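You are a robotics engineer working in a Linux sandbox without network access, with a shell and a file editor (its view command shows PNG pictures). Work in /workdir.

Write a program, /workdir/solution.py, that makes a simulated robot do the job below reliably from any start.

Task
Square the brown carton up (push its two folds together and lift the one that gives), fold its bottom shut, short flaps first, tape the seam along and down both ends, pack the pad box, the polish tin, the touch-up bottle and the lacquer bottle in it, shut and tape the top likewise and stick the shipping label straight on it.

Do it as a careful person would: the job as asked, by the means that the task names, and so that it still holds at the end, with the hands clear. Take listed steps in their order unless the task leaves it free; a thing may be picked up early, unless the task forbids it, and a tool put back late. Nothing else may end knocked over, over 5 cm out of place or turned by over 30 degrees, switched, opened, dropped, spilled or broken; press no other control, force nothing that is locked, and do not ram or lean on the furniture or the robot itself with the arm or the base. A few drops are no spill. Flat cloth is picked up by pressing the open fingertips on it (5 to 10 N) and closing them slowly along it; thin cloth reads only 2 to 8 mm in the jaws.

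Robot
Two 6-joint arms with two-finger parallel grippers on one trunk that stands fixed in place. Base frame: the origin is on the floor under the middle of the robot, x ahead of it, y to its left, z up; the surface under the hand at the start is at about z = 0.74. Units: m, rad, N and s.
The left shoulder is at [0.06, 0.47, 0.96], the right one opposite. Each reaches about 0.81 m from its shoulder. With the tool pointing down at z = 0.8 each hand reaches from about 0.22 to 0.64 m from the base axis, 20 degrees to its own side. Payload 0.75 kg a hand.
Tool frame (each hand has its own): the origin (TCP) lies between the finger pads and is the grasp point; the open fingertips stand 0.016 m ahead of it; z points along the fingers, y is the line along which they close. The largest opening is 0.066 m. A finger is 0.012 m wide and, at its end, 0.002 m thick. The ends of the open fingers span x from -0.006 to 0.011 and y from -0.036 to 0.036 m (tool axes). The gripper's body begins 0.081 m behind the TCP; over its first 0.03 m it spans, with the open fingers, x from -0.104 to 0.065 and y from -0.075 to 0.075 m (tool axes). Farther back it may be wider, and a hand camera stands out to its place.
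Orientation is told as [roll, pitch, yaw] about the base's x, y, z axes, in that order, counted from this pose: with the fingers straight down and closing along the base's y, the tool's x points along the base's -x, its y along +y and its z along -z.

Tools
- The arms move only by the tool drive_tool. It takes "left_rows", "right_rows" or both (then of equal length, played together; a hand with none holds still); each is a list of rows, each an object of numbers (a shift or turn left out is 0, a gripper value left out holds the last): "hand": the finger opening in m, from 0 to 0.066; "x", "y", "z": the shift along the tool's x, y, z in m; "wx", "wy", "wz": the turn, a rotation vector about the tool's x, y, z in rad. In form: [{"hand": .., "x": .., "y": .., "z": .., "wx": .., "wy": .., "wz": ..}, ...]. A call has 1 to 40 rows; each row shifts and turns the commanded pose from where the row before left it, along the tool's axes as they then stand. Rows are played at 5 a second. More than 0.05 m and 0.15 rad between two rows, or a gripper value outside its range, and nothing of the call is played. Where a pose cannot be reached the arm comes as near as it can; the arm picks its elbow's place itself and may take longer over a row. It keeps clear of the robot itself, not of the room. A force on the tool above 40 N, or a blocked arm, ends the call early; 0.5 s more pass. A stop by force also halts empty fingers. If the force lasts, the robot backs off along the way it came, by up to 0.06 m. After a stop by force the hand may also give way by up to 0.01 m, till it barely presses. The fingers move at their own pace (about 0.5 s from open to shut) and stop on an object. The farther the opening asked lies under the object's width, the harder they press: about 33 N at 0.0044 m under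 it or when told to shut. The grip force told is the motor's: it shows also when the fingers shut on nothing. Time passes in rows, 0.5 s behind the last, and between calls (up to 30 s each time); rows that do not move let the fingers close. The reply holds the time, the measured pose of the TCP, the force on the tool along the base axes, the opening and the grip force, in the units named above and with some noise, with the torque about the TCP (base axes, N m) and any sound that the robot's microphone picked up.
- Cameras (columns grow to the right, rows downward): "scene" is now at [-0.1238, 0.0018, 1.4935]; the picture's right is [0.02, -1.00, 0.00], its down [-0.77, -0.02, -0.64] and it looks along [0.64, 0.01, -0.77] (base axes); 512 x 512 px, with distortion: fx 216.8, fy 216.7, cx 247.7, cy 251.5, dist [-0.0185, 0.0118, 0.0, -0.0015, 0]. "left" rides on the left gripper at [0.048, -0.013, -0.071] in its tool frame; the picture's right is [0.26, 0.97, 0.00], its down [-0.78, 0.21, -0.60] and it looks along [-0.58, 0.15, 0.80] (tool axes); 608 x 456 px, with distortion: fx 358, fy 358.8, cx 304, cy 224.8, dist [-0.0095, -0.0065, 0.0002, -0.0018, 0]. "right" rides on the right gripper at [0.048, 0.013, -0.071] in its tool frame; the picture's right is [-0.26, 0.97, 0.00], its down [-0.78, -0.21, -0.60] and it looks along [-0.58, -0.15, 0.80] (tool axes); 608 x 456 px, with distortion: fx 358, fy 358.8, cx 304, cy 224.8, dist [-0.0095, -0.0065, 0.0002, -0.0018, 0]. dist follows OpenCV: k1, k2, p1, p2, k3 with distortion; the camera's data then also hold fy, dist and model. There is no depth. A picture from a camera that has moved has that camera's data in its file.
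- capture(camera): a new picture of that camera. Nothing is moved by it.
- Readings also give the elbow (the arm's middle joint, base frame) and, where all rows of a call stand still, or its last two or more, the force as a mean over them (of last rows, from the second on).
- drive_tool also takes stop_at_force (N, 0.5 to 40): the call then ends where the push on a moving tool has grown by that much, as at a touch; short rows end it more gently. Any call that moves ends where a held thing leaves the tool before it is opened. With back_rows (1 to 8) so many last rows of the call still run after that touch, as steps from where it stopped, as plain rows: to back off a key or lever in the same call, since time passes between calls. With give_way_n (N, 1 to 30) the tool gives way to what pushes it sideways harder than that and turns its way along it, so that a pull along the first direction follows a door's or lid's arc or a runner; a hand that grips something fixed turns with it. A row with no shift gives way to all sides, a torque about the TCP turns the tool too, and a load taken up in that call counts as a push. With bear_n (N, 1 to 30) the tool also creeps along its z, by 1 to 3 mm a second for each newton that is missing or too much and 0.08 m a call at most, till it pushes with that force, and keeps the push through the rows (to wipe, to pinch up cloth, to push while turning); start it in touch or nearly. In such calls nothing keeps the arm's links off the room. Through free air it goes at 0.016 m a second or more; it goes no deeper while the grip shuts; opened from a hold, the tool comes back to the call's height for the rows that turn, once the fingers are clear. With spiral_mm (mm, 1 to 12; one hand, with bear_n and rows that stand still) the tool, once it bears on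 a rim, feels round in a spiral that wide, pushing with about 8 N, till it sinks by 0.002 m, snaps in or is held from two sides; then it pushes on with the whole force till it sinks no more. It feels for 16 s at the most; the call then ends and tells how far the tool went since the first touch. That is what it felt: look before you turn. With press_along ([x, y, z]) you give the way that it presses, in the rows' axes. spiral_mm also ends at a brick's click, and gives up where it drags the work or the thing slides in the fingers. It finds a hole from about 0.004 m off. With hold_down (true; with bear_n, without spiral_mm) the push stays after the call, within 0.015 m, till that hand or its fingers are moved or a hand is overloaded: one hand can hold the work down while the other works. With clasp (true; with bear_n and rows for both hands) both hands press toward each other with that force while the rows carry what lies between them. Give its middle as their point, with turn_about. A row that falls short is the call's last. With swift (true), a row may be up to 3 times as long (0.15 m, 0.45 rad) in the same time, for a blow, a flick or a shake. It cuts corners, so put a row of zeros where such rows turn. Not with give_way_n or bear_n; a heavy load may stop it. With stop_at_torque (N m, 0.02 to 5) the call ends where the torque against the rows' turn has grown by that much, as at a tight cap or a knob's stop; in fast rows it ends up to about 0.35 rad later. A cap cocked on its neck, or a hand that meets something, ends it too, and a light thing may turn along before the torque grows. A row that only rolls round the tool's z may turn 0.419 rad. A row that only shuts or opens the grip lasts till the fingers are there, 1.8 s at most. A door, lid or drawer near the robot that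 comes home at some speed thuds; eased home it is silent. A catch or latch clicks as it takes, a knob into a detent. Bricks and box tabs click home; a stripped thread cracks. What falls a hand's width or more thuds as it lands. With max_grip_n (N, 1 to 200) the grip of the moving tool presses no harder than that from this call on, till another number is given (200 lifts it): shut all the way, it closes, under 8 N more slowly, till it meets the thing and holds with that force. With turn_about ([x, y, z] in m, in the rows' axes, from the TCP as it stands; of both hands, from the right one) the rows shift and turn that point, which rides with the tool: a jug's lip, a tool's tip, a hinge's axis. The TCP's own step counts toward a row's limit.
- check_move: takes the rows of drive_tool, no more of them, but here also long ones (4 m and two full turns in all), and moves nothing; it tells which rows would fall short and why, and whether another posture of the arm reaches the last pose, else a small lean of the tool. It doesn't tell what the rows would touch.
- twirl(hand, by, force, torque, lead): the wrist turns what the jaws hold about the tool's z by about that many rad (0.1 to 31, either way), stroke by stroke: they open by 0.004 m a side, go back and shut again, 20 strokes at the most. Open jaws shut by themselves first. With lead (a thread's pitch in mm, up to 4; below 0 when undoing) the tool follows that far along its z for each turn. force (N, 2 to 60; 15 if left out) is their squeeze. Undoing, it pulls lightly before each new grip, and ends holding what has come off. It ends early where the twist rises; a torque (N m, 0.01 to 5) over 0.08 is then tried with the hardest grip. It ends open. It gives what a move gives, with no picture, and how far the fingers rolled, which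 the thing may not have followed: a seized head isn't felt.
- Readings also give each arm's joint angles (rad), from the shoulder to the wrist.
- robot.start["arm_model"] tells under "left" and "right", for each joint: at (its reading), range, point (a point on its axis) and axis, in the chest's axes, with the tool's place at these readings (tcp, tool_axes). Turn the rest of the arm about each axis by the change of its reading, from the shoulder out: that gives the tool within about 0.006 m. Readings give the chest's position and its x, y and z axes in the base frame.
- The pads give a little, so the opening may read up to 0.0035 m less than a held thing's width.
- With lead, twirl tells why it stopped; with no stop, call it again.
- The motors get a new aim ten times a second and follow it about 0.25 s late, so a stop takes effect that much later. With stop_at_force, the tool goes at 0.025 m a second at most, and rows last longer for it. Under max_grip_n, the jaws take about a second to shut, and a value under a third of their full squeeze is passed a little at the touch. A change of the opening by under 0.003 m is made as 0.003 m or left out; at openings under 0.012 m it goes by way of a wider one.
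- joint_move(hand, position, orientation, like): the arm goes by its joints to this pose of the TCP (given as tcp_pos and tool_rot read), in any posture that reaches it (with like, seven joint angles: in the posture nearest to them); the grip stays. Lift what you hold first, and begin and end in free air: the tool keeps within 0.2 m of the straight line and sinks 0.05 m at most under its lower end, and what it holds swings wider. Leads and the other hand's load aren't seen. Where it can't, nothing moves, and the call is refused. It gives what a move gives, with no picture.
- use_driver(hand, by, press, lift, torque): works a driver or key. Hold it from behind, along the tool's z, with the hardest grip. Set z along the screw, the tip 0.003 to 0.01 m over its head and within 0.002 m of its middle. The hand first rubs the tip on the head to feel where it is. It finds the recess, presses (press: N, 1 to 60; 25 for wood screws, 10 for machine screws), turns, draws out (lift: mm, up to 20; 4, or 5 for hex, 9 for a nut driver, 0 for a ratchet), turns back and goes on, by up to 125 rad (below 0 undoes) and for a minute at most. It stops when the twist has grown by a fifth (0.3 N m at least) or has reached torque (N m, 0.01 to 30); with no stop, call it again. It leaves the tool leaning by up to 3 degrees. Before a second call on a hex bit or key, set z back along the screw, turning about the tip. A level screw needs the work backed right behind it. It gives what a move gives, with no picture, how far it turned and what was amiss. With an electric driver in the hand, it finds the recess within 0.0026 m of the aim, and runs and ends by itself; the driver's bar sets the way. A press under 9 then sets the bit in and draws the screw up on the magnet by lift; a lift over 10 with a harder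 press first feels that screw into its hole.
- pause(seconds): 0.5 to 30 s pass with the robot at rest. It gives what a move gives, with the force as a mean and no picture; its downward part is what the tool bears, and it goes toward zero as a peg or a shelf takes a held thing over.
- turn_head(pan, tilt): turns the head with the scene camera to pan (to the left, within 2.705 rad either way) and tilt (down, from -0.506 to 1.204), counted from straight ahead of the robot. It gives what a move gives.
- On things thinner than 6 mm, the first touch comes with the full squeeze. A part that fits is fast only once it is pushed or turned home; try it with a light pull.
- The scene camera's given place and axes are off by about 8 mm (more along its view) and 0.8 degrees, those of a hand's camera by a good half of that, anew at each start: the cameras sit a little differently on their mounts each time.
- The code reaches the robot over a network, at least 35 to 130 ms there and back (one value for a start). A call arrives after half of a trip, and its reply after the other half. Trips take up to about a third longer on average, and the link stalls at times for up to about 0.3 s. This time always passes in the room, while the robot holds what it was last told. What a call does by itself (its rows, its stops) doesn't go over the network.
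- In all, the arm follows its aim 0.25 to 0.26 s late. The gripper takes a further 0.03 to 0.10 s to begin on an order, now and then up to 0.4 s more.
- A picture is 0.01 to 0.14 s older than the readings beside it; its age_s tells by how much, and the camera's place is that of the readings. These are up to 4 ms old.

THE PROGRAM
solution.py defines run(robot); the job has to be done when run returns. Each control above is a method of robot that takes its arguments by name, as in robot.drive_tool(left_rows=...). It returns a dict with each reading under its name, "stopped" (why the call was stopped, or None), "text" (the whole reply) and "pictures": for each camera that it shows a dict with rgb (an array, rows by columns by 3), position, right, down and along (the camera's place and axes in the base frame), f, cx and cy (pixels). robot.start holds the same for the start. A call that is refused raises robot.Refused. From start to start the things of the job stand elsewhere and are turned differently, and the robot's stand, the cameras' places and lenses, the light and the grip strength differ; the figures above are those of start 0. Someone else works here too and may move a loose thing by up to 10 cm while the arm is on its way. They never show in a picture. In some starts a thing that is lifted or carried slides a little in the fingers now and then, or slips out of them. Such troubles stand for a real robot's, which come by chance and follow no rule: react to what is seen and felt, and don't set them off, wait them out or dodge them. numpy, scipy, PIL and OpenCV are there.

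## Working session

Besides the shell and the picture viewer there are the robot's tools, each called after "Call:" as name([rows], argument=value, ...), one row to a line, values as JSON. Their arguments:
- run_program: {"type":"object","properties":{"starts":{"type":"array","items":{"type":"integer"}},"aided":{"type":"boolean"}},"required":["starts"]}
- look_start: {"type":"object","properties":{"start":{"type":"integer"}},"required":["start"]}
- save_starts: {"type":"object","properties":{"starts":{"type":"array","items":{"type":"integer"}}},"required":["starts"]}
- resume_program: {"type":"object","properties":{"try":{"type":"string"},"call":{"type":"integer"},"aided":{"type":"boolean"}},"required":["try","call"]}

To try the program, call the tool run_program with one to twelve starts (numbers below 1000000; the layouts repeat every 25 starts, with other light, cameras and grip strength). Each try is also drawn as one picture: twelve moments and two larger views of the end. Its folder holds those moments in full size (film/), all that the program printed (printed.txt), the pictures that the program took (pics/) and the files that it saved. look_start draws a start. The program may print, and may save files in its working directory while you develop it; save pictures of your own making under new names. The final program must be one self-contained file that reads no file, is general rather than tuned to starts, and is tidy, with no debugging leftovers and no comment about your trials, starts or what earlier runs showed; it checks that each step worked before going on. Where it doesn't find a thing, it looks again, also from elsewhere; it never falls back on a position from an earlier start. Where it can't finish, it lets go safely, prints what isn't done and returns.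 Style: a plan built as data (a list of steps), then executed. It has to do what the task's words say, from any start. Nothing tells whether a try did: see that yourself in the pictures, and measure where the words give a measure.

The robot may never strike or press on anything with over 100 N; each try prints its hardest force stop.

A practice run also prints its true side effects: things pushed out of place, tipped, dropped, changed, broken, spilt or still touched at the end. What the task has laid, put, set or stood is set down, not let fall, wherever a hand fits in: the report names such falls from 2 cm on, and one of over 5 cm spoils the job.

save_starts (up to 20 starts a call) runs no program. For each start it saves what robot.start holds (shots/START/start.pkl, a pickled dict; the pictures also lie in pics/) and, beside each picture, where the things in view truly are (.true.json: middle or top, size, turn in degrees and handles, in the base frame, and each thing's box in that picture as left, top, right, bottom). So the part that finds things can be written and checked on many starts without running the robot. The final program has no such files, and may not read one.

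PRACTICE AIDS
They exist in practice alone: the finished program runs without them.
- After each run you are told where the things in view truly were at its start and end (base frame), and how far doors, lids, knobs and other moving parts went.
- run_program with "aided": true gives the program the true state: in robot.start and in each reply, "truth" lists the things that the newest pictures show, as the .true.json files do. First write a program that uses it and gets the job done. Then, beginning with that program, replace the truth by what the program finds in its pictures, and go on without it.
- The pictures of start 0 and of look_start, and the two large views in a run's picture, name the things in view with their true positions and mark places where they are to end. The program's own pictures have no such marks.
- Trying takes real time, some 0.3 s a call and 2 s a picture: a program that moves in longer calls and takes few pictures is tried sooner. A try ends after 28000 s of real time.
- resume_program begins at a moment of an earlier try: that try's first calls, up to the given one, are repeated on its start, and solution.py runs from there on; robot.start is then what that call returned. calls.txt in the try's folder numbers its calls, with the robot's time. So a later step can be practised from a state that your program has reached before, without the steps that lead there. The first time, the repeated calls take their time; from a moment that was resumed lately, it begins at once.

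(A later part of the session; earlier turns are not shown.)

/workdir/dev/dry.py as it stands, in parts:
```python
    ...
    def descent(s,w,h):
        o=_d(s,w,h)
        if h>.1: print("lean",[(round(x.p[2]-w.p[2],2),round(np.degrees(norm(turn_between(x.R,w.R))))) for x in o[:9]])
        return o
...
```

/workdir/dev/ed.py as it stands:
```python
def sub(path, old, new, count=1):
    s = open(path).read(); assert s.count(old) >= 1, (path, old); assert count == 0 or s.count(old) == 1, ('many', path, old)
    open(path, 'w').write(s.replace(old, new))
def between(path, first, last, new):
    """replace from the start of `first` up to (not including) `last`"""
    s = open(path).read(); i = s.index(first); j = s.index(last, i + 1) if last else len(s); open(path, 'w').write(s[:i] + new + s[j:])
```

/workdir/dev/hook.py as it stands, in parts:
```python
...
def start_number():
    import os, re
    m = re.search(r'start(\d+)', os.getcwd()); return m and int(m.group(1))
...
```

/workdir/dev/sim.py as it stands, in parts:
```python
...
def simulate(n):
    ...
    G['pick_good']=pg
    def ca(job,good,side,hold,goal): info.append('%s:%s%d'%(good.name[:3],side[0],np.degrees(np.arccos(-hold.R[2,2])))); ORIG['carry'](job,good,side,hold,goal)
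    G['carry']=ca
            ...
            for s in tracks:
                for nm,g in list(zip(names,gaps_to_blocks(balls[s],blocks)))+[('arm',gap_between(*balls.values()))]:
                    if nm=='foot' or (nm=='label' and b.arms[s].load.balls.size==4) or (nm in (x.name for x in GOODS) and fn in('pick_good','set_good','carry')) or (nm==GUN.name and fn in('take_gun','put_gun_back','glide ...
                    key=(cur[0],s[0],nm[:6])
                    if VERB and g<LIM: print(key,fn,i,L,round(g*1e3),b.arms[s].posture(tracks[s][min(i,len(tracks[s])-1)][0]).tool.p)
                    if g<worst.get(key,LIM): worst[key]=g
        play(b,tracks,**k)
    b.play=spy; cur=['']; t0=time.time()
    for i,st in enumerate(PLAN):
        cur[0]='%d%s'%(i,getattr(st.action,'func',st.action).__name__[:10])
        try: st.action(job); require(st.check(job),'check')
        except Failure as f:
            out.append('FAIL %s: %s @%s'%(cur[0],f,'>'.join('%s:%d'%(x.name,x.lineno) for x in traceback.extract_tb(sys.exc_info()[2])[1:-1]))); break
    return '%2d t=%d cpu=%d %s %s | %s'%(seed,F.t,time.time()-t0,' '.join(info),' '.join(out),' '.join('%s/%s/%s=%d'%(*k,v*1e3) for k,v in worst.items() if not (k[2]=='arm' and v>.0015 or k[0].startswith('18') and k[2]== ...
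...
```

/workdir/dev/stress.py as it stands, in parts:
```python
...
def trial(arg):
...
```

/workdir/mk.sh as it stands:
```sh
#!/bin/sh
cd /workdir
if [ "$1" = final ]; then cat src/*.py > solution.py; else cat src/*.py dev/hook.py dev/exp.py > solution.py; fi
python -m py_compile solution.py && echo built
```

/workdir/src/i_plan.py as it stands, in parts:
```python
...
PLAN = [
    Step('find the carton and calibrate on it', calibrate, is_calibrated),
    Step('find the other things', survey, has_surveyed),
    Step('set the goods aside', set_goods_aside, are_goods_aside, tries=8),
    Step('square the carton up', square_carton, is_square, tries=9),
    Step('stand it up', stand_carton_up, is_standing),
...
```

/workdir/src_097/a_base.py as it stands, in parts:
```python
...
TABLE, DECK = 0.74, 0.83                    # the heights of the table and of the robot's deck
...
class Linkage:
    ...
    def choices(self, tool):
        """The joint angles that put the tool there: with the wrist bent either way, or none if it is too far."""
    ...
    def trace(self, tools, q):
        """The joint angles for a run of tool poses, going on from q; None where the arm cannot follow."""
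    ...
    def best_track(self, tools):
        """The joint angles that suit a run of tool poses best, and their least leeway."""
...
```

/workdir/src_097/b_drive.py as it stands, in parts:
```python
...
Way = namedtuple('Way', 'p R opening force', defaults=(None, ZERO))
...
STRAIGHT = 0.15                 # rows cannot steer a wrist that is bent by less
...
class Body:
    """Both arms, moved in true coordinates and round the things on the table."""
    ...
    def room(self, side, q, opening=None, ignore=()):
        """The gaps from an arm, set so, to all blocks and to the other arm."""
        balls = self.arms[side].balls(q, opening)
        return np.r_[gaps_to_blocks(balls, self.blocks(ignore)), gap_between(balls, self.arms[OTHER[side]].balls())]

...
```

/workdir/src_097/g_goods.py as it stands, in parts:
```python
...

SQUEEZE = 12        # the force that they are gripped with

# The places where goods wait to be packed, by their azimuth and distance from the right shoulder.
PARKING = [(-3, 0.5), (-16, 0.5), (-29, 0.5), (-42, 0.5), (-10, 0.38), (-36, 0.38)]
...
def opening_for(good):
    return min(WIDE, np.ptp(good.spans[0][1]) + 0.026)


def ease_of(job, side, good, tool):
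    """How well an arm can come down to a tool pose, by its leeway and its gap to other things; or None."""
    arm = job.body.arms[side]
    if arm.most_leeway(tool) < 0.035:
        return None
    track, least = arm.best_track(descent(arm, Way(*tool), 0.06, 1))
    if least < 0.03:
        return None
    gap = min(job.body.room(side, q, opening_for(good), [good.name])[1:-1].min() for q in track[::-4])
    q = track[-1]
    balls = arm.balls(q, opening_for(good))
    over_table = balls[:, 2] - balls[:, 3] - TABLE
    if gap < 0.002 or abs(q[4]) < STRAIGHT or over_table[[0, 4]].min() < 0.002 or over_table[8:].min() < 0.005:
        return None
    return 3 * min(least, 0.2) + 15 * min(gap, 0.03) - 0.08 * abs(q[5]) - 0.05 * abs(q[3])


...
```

```bash
cd /workdir && export OMP_NUM_THREADS=1 OPENBLAS_NUM_THREADS=1 && cat dev/stress.py && nproc && (time python dev/gunsim.py 25 55) 2>&1 | cut -c1-260
```

```text
# offline stress test of goods handling: moved / toppled goods. usage: stress.py MODE n0 n1
import sys
exec(open('/workdir/dev/sim.py').read().split('def simulate')[0])
ORIG={k:globals()[k] for k in('set_good','pick_good','carry','shove')}
def trial(arg):
    mode,seed=arg; n=seed%25; rnd=np.random.default_rng(seed)
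    o=lay(n); F=Fake(startof(n)); job=Job(F); b=job.body; info=[]; G=globals(); G.update(ORIG)
    off=vec(*rnd.normal(0,.004,2),0); E=np.load('/workdir/dev/errs.npy')
    for a in b.arms.values(): a.errors=np.r_[E[rnd.integers(len(E))][:6],off+rnd.normal(0,1,3)*(.003,.003,.001)]
    T={g.name:level(*o[g.name]['centre'][:2],TABLE,o[g.name]['yaw']).moved(off) for g in GOODS}
    x=o.get('red tape gun',dict(centre=[.474,.363,.769],yaw=9)); T[GUN.name]=level(*x['centre'],x['yaw'])*level(.1415,-.0505,0,0)
    x=o['shipping label']; T['label']=level(*x['centre'],x['yaw']+90)
    yaw=o['brown carton inside']['yaw']+90; p=vec(*o['brown carton back wall']['centre'])+heading(yaw+90)*.14; job.carton=level(p[0],p[1],TABLE,yaw); job.shape=FLAT.shape; note_lying(job)
    class V: frame=None
    Eyes.snap=lambda s,c:V()
    G['measure']=lambda th,v,g,*a:T[th.name]; G['inspect']=lambda job,th,g:T[th.name]; G['look']=lambda job:0; G['fit']=lambda v,m,g,*a:Fit(vec(*g),.9,100,0)
    def sg(job,side,frame,h,**k): T[job.held[side][0].name]=frame; ORIG['set_good'](job,side,frame,h,**k); F.held[side]=0
    def pg(job,good,side,hold): F.held[side]=np.ptp(good.spans[0],axis=1)[np.abs(hold.R[:,1]).argmax()]; ORIG['pick_good'](job,good,side,hold)
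    def ca(job,good,side,hold,goal): info.append('%s:%s%d%s'%(good.name[:3],side[0],np.degrees(np.arccos(hold.R[2,2]*-1)),'' if goal.is_upright else 'L')); ORIG['carry'](job,good,side,hold,goal)
    def sh(job,good,side,ways):
        info.append('SHOVE%s%d'%(side[0],azimuth_of(ways[-1].p-ways[0].p))); c=G['confirm']; G['confirm']=lambda *a:0; T[good.name]=T[good.name].moved(ways[-2].p-ways[0].p); ORIG['shove'](job,good,side,ways); G['confirm']=c
    G.update(set_good=sg,pick_good=pg,carry=ca,shove=sh)
    for th in (GUN,LABEL,*GOODS): job.note(th,T[th.name])
    job.note_backdrop(max([T['label'].p[0]+.12]+[T[g.name].p[0]+.045 for g in GOODS]))
    def upset(g,topple):
        for _ in range(300):
            f=T[g.name].moved(heading(rnd.uniform(0,360))*(rnd.uniform(0.03,.06) if topple else rnd.uniform(.06,.1)))
            if topple: f=f.moved(ZERO,rnd.uniform(0,360))*g.fallen[topple-1]
            c=f.at(0,0,g.spans[0][2][1]/2)
            if gaps_to_blocks(np.r_[c,.04][None],b.blocks([g.name])[1:]).min()>0.003 and c[0]>.22: break
        else: return
        T[g.name]=f; job.note(g,f); info.append('[%s %.2f %.2f y%d l%.2f r%.2f]'%(g.name[:3],*c[:2],azimuth_of(f.R[:,2 if topple else 0]),*(norm((c-SHOULDER[s])[:2]) for s in SIDES)))
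    t0=time.time()
    try:
        b.rest(*SIDES)
        if mode=='pad': upset(PAD_BOX,0)
        if mode=='tin': upset(TIN,0)
        if mode=='rim': upset(TIN,1)
        if mode=='end': upset(PAD_BOX,1)
        if mode=='side': upset(PAD_BOX,2)
        if mode=='top': upset(GOODS[2:][seed//25%2],1)
        set_goods_aside(job); require(are_goods_aside(job),'not aside')
        if mode in('plain','ppad','ptop'):
            b.rest(*SIDES); job.stands=True; job.opened=90; job.lower=90; job.flaps=vec(0,-45,0,-45); f=place_at(job,TOP_SITE); job.carton=level(*f.p[:2],TABLE+HEIGHT+.0015,f.yaw); note_standing(job); job.shape=carton_shape(90)
            k=rnd.integers(2)+(2 if mode=='ptop' else 0)
            for i,st in enumerate([s for s in PLAN if s.text.startswith('pack')]):
                if i==k and mode!='plain': upset(GOODS[i],mode=='ptop')
                info.append('P'); st.action(job)
        res=''
    except Failure as f: res='FAIL %s @%s'%(f,'>'.join('%s:%d'%(x.name,x.lineno) for x in traceback.extract_tb(sys.exc_info()[2])[1:-1]))
    return '%3d cpu=%d %s %s'%(seed,time.time()-t0,' '.join(info),res)
if __name__=='__main__':
    from multiprocessing import Pool
    a=sys.argv; seeds=range(int(a[2]),int(a[3])) if a[2].isdigit() else eval(a[2])
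    with Pool(2,maxtasksperchild=1) as p:
        for r in p.imap(trial,[(a[1],s) for s in seeds]): print(r,flush=True)
1
25 t=72 cpu=0 top1 gun [0.3  0.28] y-6 c[0.35 0.  ]  | 0return_gun/l/deck=-2 0return_gun/l/tape g=-18
26 t=88 cpu=0 top0 gun [0.31 0.19] y31 c[ 0.34 -0.04]  | 0return_gun/l/tape g=-18
27 t=72 cpu=0 top1 gun [0.32 0.33] y-7 c[0.35 0.  ]  | 0return_gun/l/tape g=-18
28 t=99 cpu=1 top0 gun [0.42 0.18] y-15 c[ 0.34 -0.06]  | 0return_gun/l/tape g=-18
29 t=86 cpu=0 top1 gun [0.26 0.22] y-7 c[ 0.34 -0.04]  | 0return_gun/l/deck=-6 0return_gun/l/tape g=-18
30 t=77 cpu=0 top0 gun [0.46 0.27] y106 c[0.34 0.02]  | 0return_gun/l/label=-12 0return_gun/l/tape g=-18
31 t=82 cpu=0 top1 gun [0.36 0.25] y11 c[ 0.34 -0.06]  | 0return_gun/l/tape g=-18
32 t=84 cpu=0 top0 gun [0.29 0.23] y-1 c[ 0.34 -0.02]  | 0return_gun/l/deck=-6 0return_gun/l/tape g=-18
33 t=87 cpu=0 top1 gun [0.34 0.21] y45 c[ 0.34 -0.06]  | 0return_gun/l/tape g=-18
34 t=88 cpu=0 top0 gun [0.34 0.29] y115 c[ 0.34 -0.01]  | 0return_gun/l/tape g=-18
35 t=90 cpu=0 top1 gun [0.36 0.17] y51 c[ 0.34 -0.11]  | 0return_gun/l/tape g=-18
36 t=83 cpu=0 top0 gun [0.29 0.19] y-11 c[ 0.34 -0.07]  | 0return_gun/l/deck=-5 0return_gun/l/tape g=-18
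37 t=93 cpu=0 top1 gun [0.41 0.3 ] y-59 c[ 0.34 -0.04]  | 0return_gun/l/tape g=-18
38 t=69 cpu=0 top0 gun [0.42 0.3 ] y39 c[0.34 0.02]  | 0return_gun/l/tape g=-18
39 t=88 cpu=0 top1 gun [0.33 0.22] y15 c[ 0.34 -0.02]  | 0return_gun/l/tape g=-18
40 t=84 cpu=0 top0 gun [0.41 0.29] y-34 c[0.34 0.02]  | 0return_gun/l/tape g=-18
41 t=78 cpu=0 top1 gun [0.47 0.27] y49 c[0.35 0.  ]  | 0return_gun/l/tape g=-18 0return_gun/l/label=-9
42 t=77 cpu=0 top0 gun [0.41 0.28] y21 c[0.34 0.02]  | 0return_gun/l/tape g=-18 0return_gun/l/label=-9
43 t=81 cpu=0 top1 gun [0.47 0.21] y43 c[ 0.34 -0.08]  | 0return_gun/l/label=-4 0return_gun/l/tape g=-18
44 t=84 cpu=0 top0 gun [0.3  0.16] y16 c[ 0.34 -0.08]  | 0return_gun/l/deck=-2 0return_gun/l/tape g=-18
45 t=83 cpu=0 top1 gun [0.41 0.26] y78 c[ 0.34 -0.04]  | 0return_gun/l/tape g=-18
46 t=86 cpu=0 top0 gun [0.4  0.37] y-64 c[0.34 0.02]  | 0return_gun/l/tape g=-18
47 t=91 cpu=0 top1 gun [0.44 0.34] y-85 c[ 0.34 -0.06]  | 0return_gun/l/tape g=-18
48 t=88 cpu=0 top0 gun [0.34 0.23] y8 c[ 0.34 -0.02]  | 0return_gun/l/tape g=-18
49 t=78 cpu=0 top1 gun [0.42 0.34] y-3 c[0.35 0.  ]  | 0return_gun/l/tape g=-18
50 t=72 cpu=0 top0 gun [0.44 0.28] y30 c[0.34 0.02]  | 0return_gun/l/tape g=-18
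51 t=103 cpu=1 top1 gun [0.3  0.33] y-49 c[ 0.34 -0.05]  | 0return_gun/l/tape g=-18
52 t=90 cpu=0 top0 gun [0.27 0.2 ] y29 c[ 0.34 -0.03]  | 0return_gun/l/deck=-6 0return_gun/l/tape g=-18
53 t=88 cpu=0 top1 gun [0.28 0.24] y40 c[0.35 0.  ]  | 0return_gun/l/deck=-2 0return_gun/l/tape g=-18
54 t=88 cpu=0 top0 gun [0.34 0.19] y56 c[ 0.34 -0.11]  | 0return_gun/l/tape g=-18

real	0m10.325s
user	0m18.976s
sys	0m0.362s
```

```bash
cd /workdir && export OMP_NUM_THREADS=1 OPENBLAS_NUM_THREADS=1 && cat > /tmp/q2.py <<'EOF'
s0=open('/workdir/dev/sim.py').read().rsplit("if __name__",1)[0]
s0=s0.replace("info.append('%s:%s%d'%(good.name[:3],side[0],np.degrees(np.arccos(-hold.R[2,2]))))","info.append('%s:%s%d/%.2f'%(good.name[:3],side[0],np.degrees(np.arccos(-hold.R[2,2])),min(q[2] for q in b.arms[side].best_track(descent(b.arms[side],Way(*(job.places[good.name]*hold)),.06,1))[0])))")
s0=s0.replace("enumerate(PLAN):","enumerate(PLAN[:3]):")
exec(s0)
from multiprocessing import Pool
with Pool(2,maxtasksperchild=1) as p:
    for r in p.imap(simulate,range(25)): print(r,flush=True)
EOF
python /tmp/q2.py | cut -c1-200; grep -n "Force\|force" runs/097_start119/printed.txt | head
```

```text
 0 t=265 cpu=3 tou:r9/2.05 pol:r9/1.24 pad:r19/0.90 lac:r39/0.73  | 
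 1 t=272 cpu=3 pol:r9/1.86 tou:r9/1.21 lac:r9/0.77 pad:r54/0.88  | 
 2 t=257 cpu=2 pol:r9/1.68 lac:r9/0.57 pad:r19/0.84 tou:r29/0.70  | 
 3 t=368 cpu=3 pol:r29/0.81 tou:l19/0.53 tou:r19/0.53 pad:l12/0.71 pad:r29/0.67 lac:l39/0.85 lac:r19/0.53  | 2set_goods_/l/label=2
 4 t=298 cpu=3 pol:r9/1.43 lac:r9/0.89 tou:r19/0.63 pad:l48/0.79 pad:r19/0.66  | 
 5 t=299 cpu=3 lac:r9/1.50 pol:r9/1.27 pad:r39/0.83 tou:l9/0.76 tou:r9/1.47  | 
 6 t=258 cpu=2 pol:r9/1.31 tou:r9/1.21 lac:r9/0.87 pad:r30/0.66  | 
 7 t=294 cpu=3 pol:r9/1.89 tou:r9/1.59 pad:r18/0.59 lac:l29/0.84 lac:r9/0.98  | 
 8 t=300 cpu=3 pad:r39/1.80 tou:r9/1.20 pol:r29/0.86 lac:l48/0.76 lac:r9/1.00  | 
 9 t=258 cpu=3 pad:r0/1.80 lac:r9/1.62 pol:r9/1.00 tou:r19/0.85  | 
10 t=304 cpu=3 pad:r7/1.61 tou:r9/1.35 lac:r9/1.06 pol:l19/0.83 pol:r9/1.01  | 2set_goods_/l/label=3
11 t=266 cpu=3 tou:r9/1.84 lac:r9/1.56 pol:r19/0.83 pad:r30/0.67  | 
12 t=246 cpu=2 pol:r9/1.95 lac:r9/1.52 tou:r9/0.85 pad:r19/0.70  | 
13 t=308 cpu=3 pad:r0/1.98 pol:r9/1.56 lac:r19/0.72 tou:l9/0.75 tou:r19/0.56  | 
14 t=263 cpu=3 lac:r9/1.93 pad:r0/1.63 tou:r9/1.08 pol:r9/0.62  | 
15 t=269 cpu=3 lac:r9/1.52 pol:r19/0.69 pad:r29/0.92 tou:r39/0.80  | 
16 t=300 cpu=3 pad:r0/0.67 tou:r29/0.82 lac:r39/0.88 pol:l39/0.90 pol:r19/0.95  | 2set_goods_/l/label=3
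17 t=332 cpu=4 pol:r9/1.41 tou:r9/0.81 pad:l30/0.65 pad:r0/0.54 lac:l9/1.04 lac:r9/1.00  | 
18 t=262 cpu=3 pad:r0/2.13 tou:r9/1.75 lac:r9/1.61 pol:r9/1.14  | 
19 t=289 cpu=3 pol:r9/1.04 pad:r19/1.19 lac:r19/0.88 tou:l9/0.63 tou:r9/0.66  | 
20 t=275 cpu=3 pol:r9/1.83 lac:r9/1.39 pad:r9/0.79 tou:r29/0.87  | 
21 t=273 cpu=3 pad:r0/1.82 pol:r9/1.95 tou:r9/1.66 lac:r54/0.79  | 
22 t=262 cpu=3 tou:r9/1.87 pad:r0/1.49 lac:r19/0.69 pol:r29/0.90  | 
23 t=296 cpu=3 tou:r9/1.82 pad:r0/1.05 lac:r9/0.66 pol:l9/0.60 pol:r9/1.01  | 
24 t=288 cpu=4 pad:r0/1.85 tou:r9/1.36 lac:r9/0.96 pol:l19/0.84 pol:r9/1.73  | 
2:Trying to set the goods aside: stopped in row 2 (right hand): the force on the tool passed its limit at 40 N (the readings are from after the stop); the commanded pose is now the measured one.
3:Letting go: stopped in row 1 (right hand): the force on the tool passed its limit at 40 N (the readings are from after the stop); the commanded pose is now the measured one.
```

```bash
cd /workdir; cat runs/098_start119/log.txt | grep -v "^   fit\|meas\|hunt" | tail -30 | cut -c1-240
```

```text
## find the carton and calibrate on it #0 c0 t=0
## find the other things #81 c25 t=132
## set the goods aside #126 c40 t=213
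   carry polish tin right lean 9 (597 -247 740) -> (559 -496 740)
   carry pad box right lean 29 (528 -111 740) -> (541 -608 740)
   carry lacquer bottle right lean 9 (598 -131 740) -> (497 -712 740)
   FAIL #178 c45 stopped in row 6 (right hand): the force on the tool passed its limit at 40 N (the readings are from after the @ set_goods_aside>move_toward_parking>carry>carry>pick_good>play_
   LET GO #178 c45 t=292
   FAIL check #184 c45
   carry lacquer bottle right lean 19 (598 -131 740) -> (497 -712 740)
   carry touch-up bottle left lean 9 (601 162 740) -> (401 48 752)
   carry touch-up bottle right lean 9 (401 49 752) -> (432 -805 740)
## end #245 c51 t=408
```

```bash
cd /workdir && export OMP_NUM_THREADS=1 OPENBLAS_NUM_THREADS=1 && for m in plain pad tin top; do python dev/stress.py $m 100 150 > /tmp/st_$m.a; echo $m $(grep -c FAIL /tmp/st_$m.a) $(grep -c SHOVE /tmp/st_$m.a); done
cat > /tmp/e2.py <<'EOF'
exec(open('dev/ed.py').read())
F='src/g_goods.py'
sub(F,"""    if least < 0.03:
        return None
""","""    if least < 0.03 or track[-1][2] < BENT:
        return None
""")
sub(F,"SQUEEZE = 12        # the force that they are gripped with\n","SQUEEZE = 12        # the force that they are gripped with\nBENT = 0.55         # the least bend of the elbow that they are taken or set down with\n")
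EOF
python /tmp/e2.py;  for m in plain pad tin top; do python dev/stress.py $m 100 150 > /tmp/st_$m.b; echo $m $(grep -c FAIL /tmp/st_$m.b) $(grep -c SHOVE /tmp/st_$m.b); done
```

```text
plain 1 0
pad 1 1
tin 1 0
top 4 3
plain 1 0
pad 1 1
tin 1 0
Still running in the background as job /tmp/bash_jobs.1000/fd25d293bf02 (pid 22278).
```

```bash
cd /workdir && sleep 100; cat /tmp/bash_jobs.1000/fd25d293bf02/stdout; grep -h FAIL /tmp/st_plain.b /tmp/st_pad.b /tmp/st_tin.b /tmp/st_top.b | cut -c1-250
```

```text
plain 1 0
pad 1 1
tin 1 0
top 4 3
plain 1 0
pad 1 1
tin 1 0
top 4 3
130 cpu=0 lac:r9 pol:r9 pad:r39 FAIL the right hand cannot reach @set_goods_aside:245>move_toward_parking:227>ca:19>carry:188>sg:17>set_good:167>travel:322>track_to:289
104 cpu=1 [pad 0.69 0.06 y16 l0.76 r0.82] pol:r9 lac:r9 tou:r19 FAIL the pad box is out of reach @set_goods_aside:245
130 cpu=0 [pol 0.56 -0.11 y-166 l0.77 r0.62] lac:r9 pol:r9 pad:r39 FAIL the right hand cannot reach @set_goods_aside:245>move_toward_parking:227>ca:19>carry:188>sg:17>set_good:167>travel:322>track_to:289
103 cpu=18 [tou 0.68 0.09 y-117 l0.72 r0.84] pol:r29 pad:l12 pad:r29 lac:l39 lac:r29 SHOVEl-112 SHOVEl-114 SHOVEr115 FAIL the touch-up bottle is out of reach @set_goods_aside:245
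119 cpu=6 [tou 0.63 0.17 y-19 l0.65 r0.86] pol:r9 pad:r19 lac:r19 FAIL the touch-up bottle is out of reach @set_goods_aside:245
130 cpu=1 [lac 0.54 -0.19 y-178 l0.82 r0.55] pol:r9 lac:r70 pad:r39 FAIL the right hand cannot reach @set_goods_aside:245>move_toward_parking:227>ca:19>carry:188>sg:17>set_good:167>travel:322>track_to:289
146 cpu=5 [lac 0.64 0.08 y-118 l0.70 r0.80] pad:r0 pol:r9 tou:r9 FAIL the lacquer bottle is out of reach @set_goods_aside:245
```

```bash
cd /workdir && export OMP_NUM_THREADS=1 OPENBLAS_NUM_THREADS=1 && cat > /tmp/d1.py <<'EOF'
import sys
exec(open('/workdir/dev/stress.py').read().rsplit("if __name__",1)[0])
_tt=Body.track_to
def tt(self,side,ways,step):
    arm=self.arms[side]
    if not arm.best_track(ways)[0]:
        for w in ways: print(w.p, [np.round(q,2) for q in arm.choices(w)])
    return _tt(self,side,ways,step)
Body.track_to=tt
print(trial(('plain',130)))
EOF
python /tmp/d1.py
```

```text
[ 0.493 -0.71   0.829] [array([-0.52,  0.41,  2.03,  1.13, -0.02, -1.11]), array([-0.52,  0.41,  2.03, -2.01, -0.04,  2.03])]
[ 0.493 -0.71   0.82 ] [array([-0.52,  0.43,  2.03,  2.81, -0.01, -2.8 ]), array([-0.52,  0.43,  2.03, -0.33, -0.05,  0.35])]
[ 0.493 -0.71   0.812] [array([-0.52,  0.46,  2.03,  2.99,  0.01, -2.98]), array([-0.52,  0.46,  2.03, -0.15, -0.08,  0.16])]
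[ 0.493 -0.71   0.804] [array([-0.52,  0.48,  2.03,  3.05,  0.03, -3.03]), array([-0.52,  0.48,  2.03, -0.09, -0.1 ,  0.11])]
[ 0.493 -0.71   0.796] [array([-0.52,  0.5 ,  2.03,  3.08,  0.05, -3.06]), array([-0.52,  0.5 ,  2.03, -0.06, -0.12,  0.08])]
[ 0.493 -0.71   0.789] [array([-0.52,  0.52,  2.03,  3.09,  0.07, -3.08]), array([-0.52,  0.52,  2.03, -0.05, -0.14,  0.06])]
[ 0.493 -0.71   0.783] [array([-0.52,  0.54,  2.03,  3.1 ,  0.09, -3.09]), array([-0.52,  0.54,  2.03, -0.04, -0.15,  0.05])]
[ 0.493 -0.71   0.777] [array([-0.52,  0.55,  2.03,  3.11,  0.1 , -3.09]), array([-0.52,  0.55,  2.03, -0.03, -0.17,  0.05])]
[ 0.493 -0.71   0.772] [array([-0.52,  0.57,  2.03,  3.12,  0.12, -3.1 ]), array([-0.52,  0.57,  2.03, -0.03, -0.18,  0.04])]
[ 0.493 -0.71   0.769] [array([-0.52,  0.58,  2.02,  3.12,  0.13, -3.1 ]), array([-0.52,  0.58,  2.02, -0.02, -0.19,  0.04])]
130 cpu=0 lac:r9 pol:r9 pad:r39 FAIL the right hand cannot reach @set_goods_aside:245>move_toward_parking:227>ca:19>carry:188>sg:17>set_good:167>travel:322>tt:8>track_to:289
```

```bash
cd /workdir && export OMP_NUM_THREADS=1 OPENBLAS_NUM_THREADS=1 && cat > /tmp/e3.py <<'EOF'
exec(open('dev/ed.py').read())
F='src/g_goods.py'
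between(F,"    track, least = arm.best_track(descent(arm, Way(*tool), 0.06, 1))","    return 3 * min(least, 0.2)","""    track, least = arm.best_track(descent(arm, Way(*tool), 0.06, 1))
    if least < 0.03 or track[-1][2] < BENT:
        return None
    q = track[-1]
    lift = arm.trace(descent(arm, Way(*tool), 0.06)[::-1], q)
    if not lift or min(abs(joints[4]) for joints in track + lift) < STRAIGHT:
        return None
    gap = min(job.body.room(side, joints, opening_for(good), [good.name])[1:-1].min() for joints in track[::-4])
    balls = arm.balls(q, opening_for(good))
    over_table = balls[:, 2] - balls[:, 3] - TABLE
    if gap < 0.002 or over_table[[0, 4]].min() < 0.002 or over_table[8:].min() < 0.005:
        return None
""")
EOF
python /tmp/e3.py; sed -n 58,82p src/g_goods.py; python /tmp/d1.py; python /tmp/q2.py | cut -c1-200; for m in plain pad; do python dev/stress.py $m 100 150 > /tmp/st_$m.c; echo $m $(grep -c FAIL /tmp/st_$m.c) $(grep -c SHOVE /tmp/st_$m.c); done
```

```text
def ease_of(job, side, good, tool):
    """How well an arm can come down to a tool pose, by its leeway and its gap to other things; or None."""
    arm = job.body.arms[side]
    if arm.most_leeway(tool) < 0.035:
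        return None
    track, least = arm.best_track(descent(arm, Way(*tool), 0.06, 1))
    if least < 0.03 or track[-1][2] < BENT:
        return None
    q = track[-1]
    lift = arm.trace(descent(arm, Way(*tool), 0.06)[::-1], q)
    if not lift or min(abs(joints[4]) for joints in track + lift) < STRAIGHT:
        return None
    gap = min(job.body.room(side, joints, opening_for(good), [good.name])[1:-1].min() for joints in track[::-4])
    balls = arm.balls(q, opening_for(good))
    over_table = balls[:, 2] - balls[:, 3] - TABLE
    if gap < 0.002 or over_table[[0, 4]].min() < 0.002 or over_table[8:].min() < 0.005:
        return None
    return 3 * min(least, 0.2) + 15 * min(gap, 0.03) - 0.08 * abs(q[5]) - 0.05 * abs(q[3])


def easiest(job, side, good, options):
    """Of these frames and holds for a good, the pair that an arm manages best; or None."""
    rated = [(ease, option) for option in options if (ease := ease_of(job, side, good, option[0] * option[1]))]
    return max(rated, key=lambda pair: pair[0])[1] if rated else None
130 cpu=5 lac:r9 pol:r9 pad:r39 tou:l9 tou:r9 P P P P 
 0 t=265 cpu=4 tou:r9/2.05 pol:r9/1.24 pad:r19/0.90 lac:r39/0.73  | 
 1 t=272 cpu=4 pol:r9/1.86 tou:r9/1.21 lac:r9/0.77 pad:r54/0.88  | 
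 2 t=257 cpu=3 pol:r9/1.68 lac:r9/0.57 pad:r19/0.84 tou:r29/0.70  | 
 3 t=371 cpu=4 pol:r29/0.81 tou:l29/0.94 tou:r29/0.95 pad:l12/0.71 pad:r29/0.67 lac:l39/0.85 lac:r29/0.95  | 2set_goods_/l/label=2
 4 t=298 cpu=3 pol:r9/1.43 lac:r9/0.89 tou:r19/0.63 pad:l48/0.79 pad:r19/0.66  | 
 5 t=298 cpu=4 lac:r9/1.50 pol:r9/1.27 pad:r39/0.83 tou:l9/0.76 tou:r9/1.47  | 
 6 t=258 cpu=3 pol:r9/1.31 tou:r9/1.21 lac:r9/0.87 pad:r30/0.66  | 
 7 t=294 cpu=3 pol:r9/1.89 tou:r9/1.59 pad:r18/0.59 lac:l29/0.84 lac:r9/0.98  | 
 8 t=301 cpu=4 pad:r39/1.80 tou:r9/1.20 pol:r29/0.86 lac:l48/0.76 lac:r9/1.00  | 
 9 t=258 cpu=3 pad:r0/1.80 lac:r9/1.62 pol:r9/1.00 tou:r19/0.85  | 
10 t=304 cpu=4 pad:r7/1.61 tou:r9/1.35 lac:r9/1.06 pol:l19/0.83 pol:r9/1.01  | 2set_goods_/l/label=3
11 t=266 cpu=3 tou:r9/1.84 lac:r9/1.56 pol:r19/0.83 pad:r30/0.67  | 
12 t=246 cpu=3 pol:r9/1.95 lac:r9/1.52 tou:r9/0.85 pad:r19/0.70  | 
13 t=308 cpu=3 pad:r0/1.98 pol:r9/1.56 lac:r19/0.72 tou:l9/0.75 tou:r19/0.56  | 
14 t=263 cpu=3 lac:r9/1.93 pad:r0/1.63 tou:r9/1.08 pol:r9/0.62  | 
15 t=269 cpu=3 lac:r9/1.52 pol:r19/0.69 pad:r29/0.92 tou:r39/0.80  | 
16 t=300 cpu=3 pad:r0/0.67 tou:r29/0.82 lac:r39/0.88 pol:l39/0.90 pol:r19/0.95  | 2set_goods_/l/label=3
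17 t=332 cpu=4 pol:r9/1.41 tou:r9/0.81 pad:l30/0.65 pad:r0/0.54 lac:l9/1.04 lac:r9/1.00  | 
18 t=262 cpu=4 pad:r0/2.13 tou:r9/1.75 lac:r9/1.61 pol:r9/1.14  | 
19 t=289 cpu=3 pol:r9/1.04 pad:r19/1.19 lac:r19/0.88 tou:l9/0.63 tou:r9/0.66  | 
20 t=275 cpu=4 pol:r9/1.83 lac:r9/1.39 pad:r9/0.79 tou:r29/0.87  | 
21 t=273 cpu=3 pad:r0/1.82 pol:r9/1.95 tou:r9/1.66 lac:r54/0.78  | 
22 t=262 cpu=3 tou:r9/1.87 pad:r0/1.49 lac:r19/0.69 pol:r29/0.90  | 
23 t=296 cpu=3 tou:r9/1.82 pad:r0/1.05 lac:r9/0.66 pol:l9/0.60 pol:r9/1.01  | 
24 t=288 cpu=4 pad:r0/1.85 tou:r9/1.36 lac:r9/0.96 pol:l19/0.84 pol:r9/1.73  | 
plain 0 0
pad 1 1
```

```bash
cd /workdir && for s in 115 116 118 121; do echo == $s; grep -n "DROP\|^##\|FAIL" runs/098_start$s/log.txt | grep -A7 DROP | cut -c1-220; ls runs/098_start$s/state* | tail -4; done
```

```text
== 115
175:   DROP at (450 287 1020) 16 24
177:   FAIL #462 c118 dropped on purpose @ tape_seam>put_gun_back>travel>play_
181:## put the tape gun back #474 c123 t=896
191:   FAIL #533 c144 the tape gun is not to be seen @ return_gun>is_gun_back>find
203:   FAIL #599 c167 the tape gun is not to be seen @ is_gun_back>find
216:   FAIL #665 c190 the tape gun is not to be seen @ is_gun_back>find
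228:   FAIL #731 c213 the tape gun is not to be seen @ is_gun_back>find
runs/098_start115/state_0350_280601331.pkl
runs/098_start115/state_0386_279601357.pkl
runs/098_start115/state_0402_277301264.pkl
runs/098_start115/state_0474_461701506.pkl
== 116
317:   DROP at (415 362 1019) 21 27
319:   FAIL #833 c212 dropped on purpose @ tape_seam>put_gun_back>travel>play_
323:## put the tape gun back #846 c217 t=1646
334:   FAIL #910 c240 the tape gun is not to be seen @ return_gun>is_gun_back>find
345:   FAIL #970 c261 the tape gun is not to be seen @ is_gun_back>find
356:   FAIL #1030 c282 the tape gun is not to be seen @ is_gun_back>find
367:   FAIL #1091 c303 the tape gun is not to be seen @ is_gun_back>find
runs/098_start116/state_0720_292900457.pkl
runs/098_start116/state_0754_282001386.pkl
runs/098_start116/state_0773_283701375.pkl
runs/098_start116/state_0846_472101668.pkl
== 118
184:   DROP at (461 248 1021) 8 25
186:   FAIL #444 c120 dropped on purpose @ tape_seam>lay_tape>approach>travel>play_
190:   FAIL check #452 c123
200:   FAIL #510 c144 the tape gun is not to be seen @ tape_seam>return_gun>is_gun_back>find
204:   FAIL check #517 c147
218:   FAIL #582 c170 the tape gun is not to be seen @ tape_seam>return_gun>is_gun_back>find
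222:   FAIL check #589 c173
235:   FAIL #653 c196 the tape gun is not to be seen @ tape_seam>return_gun>is_gun_back>find
runs/098_start118/state_0340_293202022.pkl
runs/098_start118/state_0368_282801426.pkl
runs/098_start118/state_0404_275001465.pkl
runs/098_start118/state_0420_282601332.pkl
== 121
185:   DROP at (438 257 1043) 13 24
187:   FAIL #464 c114 dropped on purpose @ tape_seam>put_gun_back>travel>play_
191:## put the tape gun back #476 c119 t=907
201:   FAIL #535 c140 the tape gun is not to be seen @ return_gun>is_gun_back>find
212:   FAIL #595 c161 the tape gun is not to be seen @ is_gun_back>find
223:   FAIL #655 c182 the tape gun is not to be seen @ is_gun_back>find
234:   FAIL #716 c203 the tape gun is not to be seen @ is_gun_back>find
runs/098_start121/state_0349_279401349.pkl
runs/098_start121/state_0385_285401258.pkl
runs/098_start121/state_0402_280401322.pkl
runs/098_start121/state_0476_482501438.pkl
```

```bash
cd /workdir && cp dev/exp.py dev/exp_drops.py && cat > dev/exp.py <<'EOF'
RESUME = {115: (98, 474), 116: (98, 846), 121: (98, 476)}; UNTIL = 'put the tape gun back'; WATCH = ['scene']; TRIES = 2
EOF
./mk.sh; ls runs | tail -9
```

```text
built
097_start123
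098_start114
098_start115
098_start116
098_start118
098_start119
098_start121
098_start122
098_start123
```

Call:
resume_program(try="098_start115", call=474, aided=true)

```text
start 115: the program ran to its end; ended at 1043 s after 81 calls; force stops 0; side effects: none; picture: runs/099_start115/film.png
truly, at the start (base frame, m): brown carton middle [0.413, 0.122, 0.742], turned -91.0 degrees; pad box middle [0.618, -0.121, 0.754], turned -173.0 degrees; brown carton inside top [0.368, 0.123, 0.813], turned -91.0 degrees; polish tin middle [0.655, -0.19, 0.753], turned 7.0 degrees; touch-up bottle middle [0.573, 0.024, 0.777], turned -15.0 degrees; lacquer bottle middle [0.484, -0.183, 0.777], turned 155.0 degrees; shipping label middle [0.626, 0.24, 0.815], turned -90.0 degrees; brown carton left bottom flap middle [0.331, 0.154, 0.748], turned to 0.0 degrees (shut 90.0, open 0.0); brown carton front bottom flap middle [0.326, 0.124, 0.742], turned to 0.0 degrees (shut 90.0, open 0.0); brown carton left wall middle [0.413, 0.153, 0.748], turned to 2.0 degrees (shut 90.0, open 0.0); brown carton back bottom flap middle [0.325, -0.016, 0.751], turned to 0.0 degrees (shut 90.0, open 0.0); brown carton left top flap middle [0.496, 0.152, 0.748], turned to 0.0 degrees (shut 90.0, open 0.0); brown carton front top flap middle [0.499, 0.121, 0.742], turned to 0.0 degrees (shut 90.0, open 0.0); brown carton back wall middle [0.411, -0.017, 0.751], turned to 178.0 degrees (shut 90.0, open 0.0); red tape gun middle [0.457, 0.384, 0.769], turned 2.0 degrees; brown carton back top flap middle [0.497, -0.018, 0.751], turned to 0.0 degrees (shut 90.0, open 0.0)
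truly, at the end (base frame, m): brown carton middle [0.296, 0.068, 0.861], turned -136.0 degrees; pad box middle [0.495, -0.71, 0.754], turned 151.0 degrees; brown carton inside top [0.345, 0.017, 0.906], turned -136.0 degrees; polish tin middle [0.535, -0.606, 0.753], turned -25.0 degrees; touch-up bottle middle [0.43, -0.801, 0.777], turned -27.0 degrees; lacquer bottle middle [0.558, -0.494, 0.777], turned 122.0 degrees; shipping label middle [0.626, 0.24, 0.815], turned -90.0 degrees; red tape gun middle [0.453, 0.385, 0.769], turned 2.0 degrees; brown carton front bottom flap middle [0.32, 0.043, 0.912], turned to 90.3 degrees (shut 90.0, open 0.0); label feeder middle [0.664, 0.24, 0.777], turned -90.0 degrees; brown carton front top flap middle [0.296, 0.068, 0.775], turned to 1.0 degrees (shut 90.0, open 0.0); brown carton back bottom flap middle [0.369, -0.011, 0.912], turned to 90.3 degrees (shut 90.0, open 0.0); brown carton right bottom flap middle [0.297, -0.03, 0.908], turned to 90.2 degrees (shut 90.0, open 0.0); brown carton right wall middle [0.271, -0.055, 0.861], turned to 89.0 degrees (shut 90.0, open 0.0); brown carton right top flap middle [0.271, -0.055, 0.779], turned to -0.0 degrees (shut 90.0, open 0.0)
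truly, parts that move: brown carton left bottom flap turns from 90 (shut) to 0 (open) degrees: 0 at the start, 0 to 148.7 on the way, 90.3 at the end; brown carton front bottom flap turns from 90 (shut) to 0 (open) degrees: 0 at the start, -49.5 to 90.3 on the way, 90.3 at the end; brown carton left wall turns from 90 (shut) to 0 (open) degrees: 2 at the start, 2 to 135 on the way, 89 at the end; brown carton back bottom flap turns from 90 (shut) to 0 (open) degrees: 0 at the start, -54 to 90.4 on the way, 90.3 at the end; brown carton left top flap turns from 90 (shut) to 0 (open) degrees: 0 at the start, 0 to 0.4 on the way, 0.3 at the end; brown carton front top flap turns from 90 (shut) to 0 (open) degrees: 0 at the start, -0.7 to 1.1 on the way, 1 at the end; brown carton back wall turns from 90 (shut) to 0 (open) degrees: 178 at the start, 45 to 178 on the way, 91 at the end; brown carton back top flap turns from 90 (shut) to 0 (open) degrees: 0 at the start, 0 to 3.1 on the way, 1.4 at the end
done
```

```bash
cd /workdir && cut -c1-230 runs/099_start115/log.txt; cat runs/099_start115/printed.txt
```

```text
resumed (98, 115, 474)
## put the tape gun back #474 c0 t=896
   meas #480 c2 inspect<is_gun_back tape gun pose0 sup 0.07 seen 429 (582 339 769) y5 err (37 29 2) y-2.6 tilt 174
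   hunt #487 c5 tape gun (330 395) y180 | true (544 310 767) y7
   meas #487 c5 find_dropped_gun<return_gun tape gun pose0 sup 0.36 seen 252 (331 396 769) y179 err (-213 86 2) y-7.9 tilt 174
   hunt #487 c5 tape gun (530 412) y10 | true (544 310 767) y7
   meas #487 c5 find_dropped_gun<return_gun tape gun pose0 sup 0.87 seen 277 (530 408 769) y7 err (-13 98 2) y0.7 tilt 174
   hunt #493 c7 tape gun (371 442) y150 (121 366) y-175 | true (541 311 767) y6
   meas #493 c7 find_dropped_gun<return_gun tape gun pose0 sup 0.38 seen 232 (363 438 769) y153 err (-178 127 2) y-32.1 tilt 176
   hunt #493 c7 tape gun (529 403) y5 | true (541 311 767) y6
   meas #493 c7 find_dropped_gun<return_gun tape gun pose0 sup 0.73 seen 340 (527 410 769) y6 err (-14 99 2) y0.7 tilt 176
   meas #499 c8 confirm<lift_gun_by_tail tape gun pose0 sup 0.77 seen 201 (530 410 769) y6 err (-9 101 2) y1.0 tilt 176
   #504 c9 lift_gun_by_tail -0.25,0.024,-20 fb=90 kb=90 rb=90 c(296 68 861) y-136 t90 | miss (-1 -1 1) (0 -1 0) op (50 66) 
   #507 c10 grip_handle wait fb=90 kb=90 rb=90 c(296 68 861) y-136 t90 | miss (-1 -2 1) (0 -1 0) op (22 66) 
   #509 c11 lift_gun_by_tail -0.14,0.3,0 fb=90 kb=90 rb=90 c(296 68 861) y-136 t90 | miss (-1 -1 -3) (0 -1 0) op (22 66) 
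   #511 c12 tighten_grip wait fb=90 kb=90 rb=90 c(296 68 861) y-136 t90 | miss (-1 -1 -3) (0 -1 0) op (22 66) 
   #515 c13 lay_gun_down -0.147,0.245,30 fb=90 kb=90 rb=90 c(296 68 861) y-136 t90 | miss (4 1 4) (0 -1 0) op (22 66) 
   #517 c14 lay_gun_down -0.25,0.033,-20 fb=90 kb=90 rb=90 c(296 68 861) y-136 t90 | miss (-1 -2 1) (0 -1 0) op (22 66) 
   meas #526 c16 inspect<locate tape gun pose0 sup 0.86 seen 425 (546 336 769) y0 err (0 -3 0) y-0.3 tilt 0
   meas #529 c17 confirm<take_gun tape gun pose0 sup 0.84 seen 195 (546 337 769) y0 err (-1 -2 0) y-0.2 tilt 0
   #536 c18 grip_handle wait fb=90 kb=90 rb=90 c(296 68 861) y-136 t90 | miss (0 0 -1) (0 -1 0) op (22 66) 
   #539 c19 tighten_grip wait fb=90 kb=90 rb=90 c(296 68 861) y-136 t90 | miss (-2 1 -3) (0 -1 0) op (22 66) ROLLER (339 122 -114) pitch 129 roll 48 yaw 28 | mine (337 122 -118)
   fit #543 c20 measure_grasp sup 0.90 seen 134 [ 0.005 -0.004 -0.015  0.001  0.001 -0.001]
   meas #555 c22 inspect<is_gun_back tape gun pose0 sup 0.85 seen 420 (596 336 769) y1 err (0 -4 0) y-0.4 tilt 0
## end #555 c22 t=1042
done
```

View /workdir/runs/099_start115/film.png

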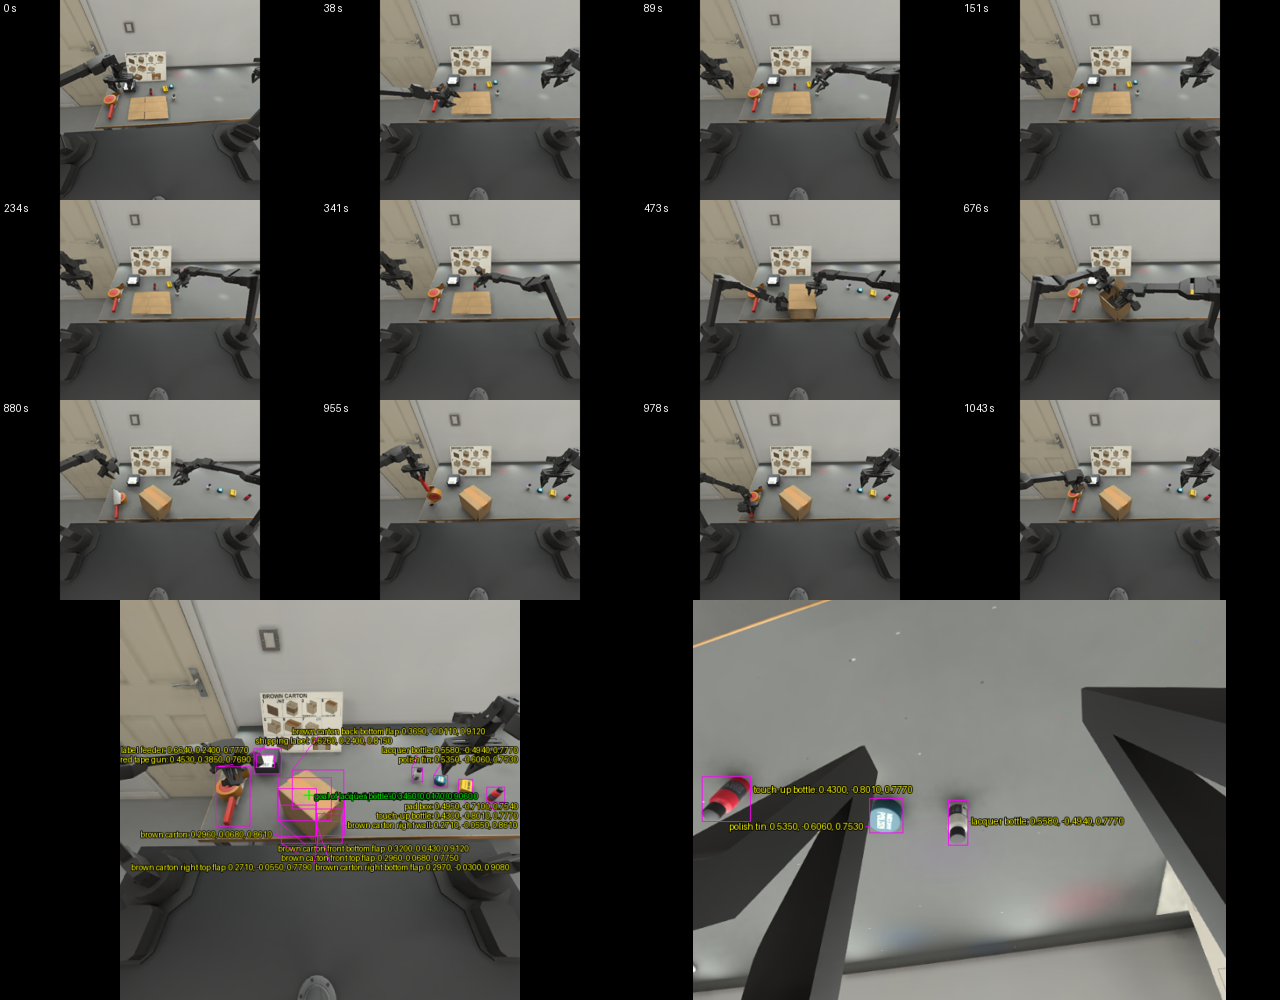

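```bash
cd /workdir && cat > dev/exp.py <<'EOF'
RESUME = {115: (98, 474), 116: (98, 846), 121: (98, 476)}; UNTIL = 'put the tape gun back' if start_number() == 116 else None; TRIES = 3
EOF
./mk.sh
```

```text
built
```

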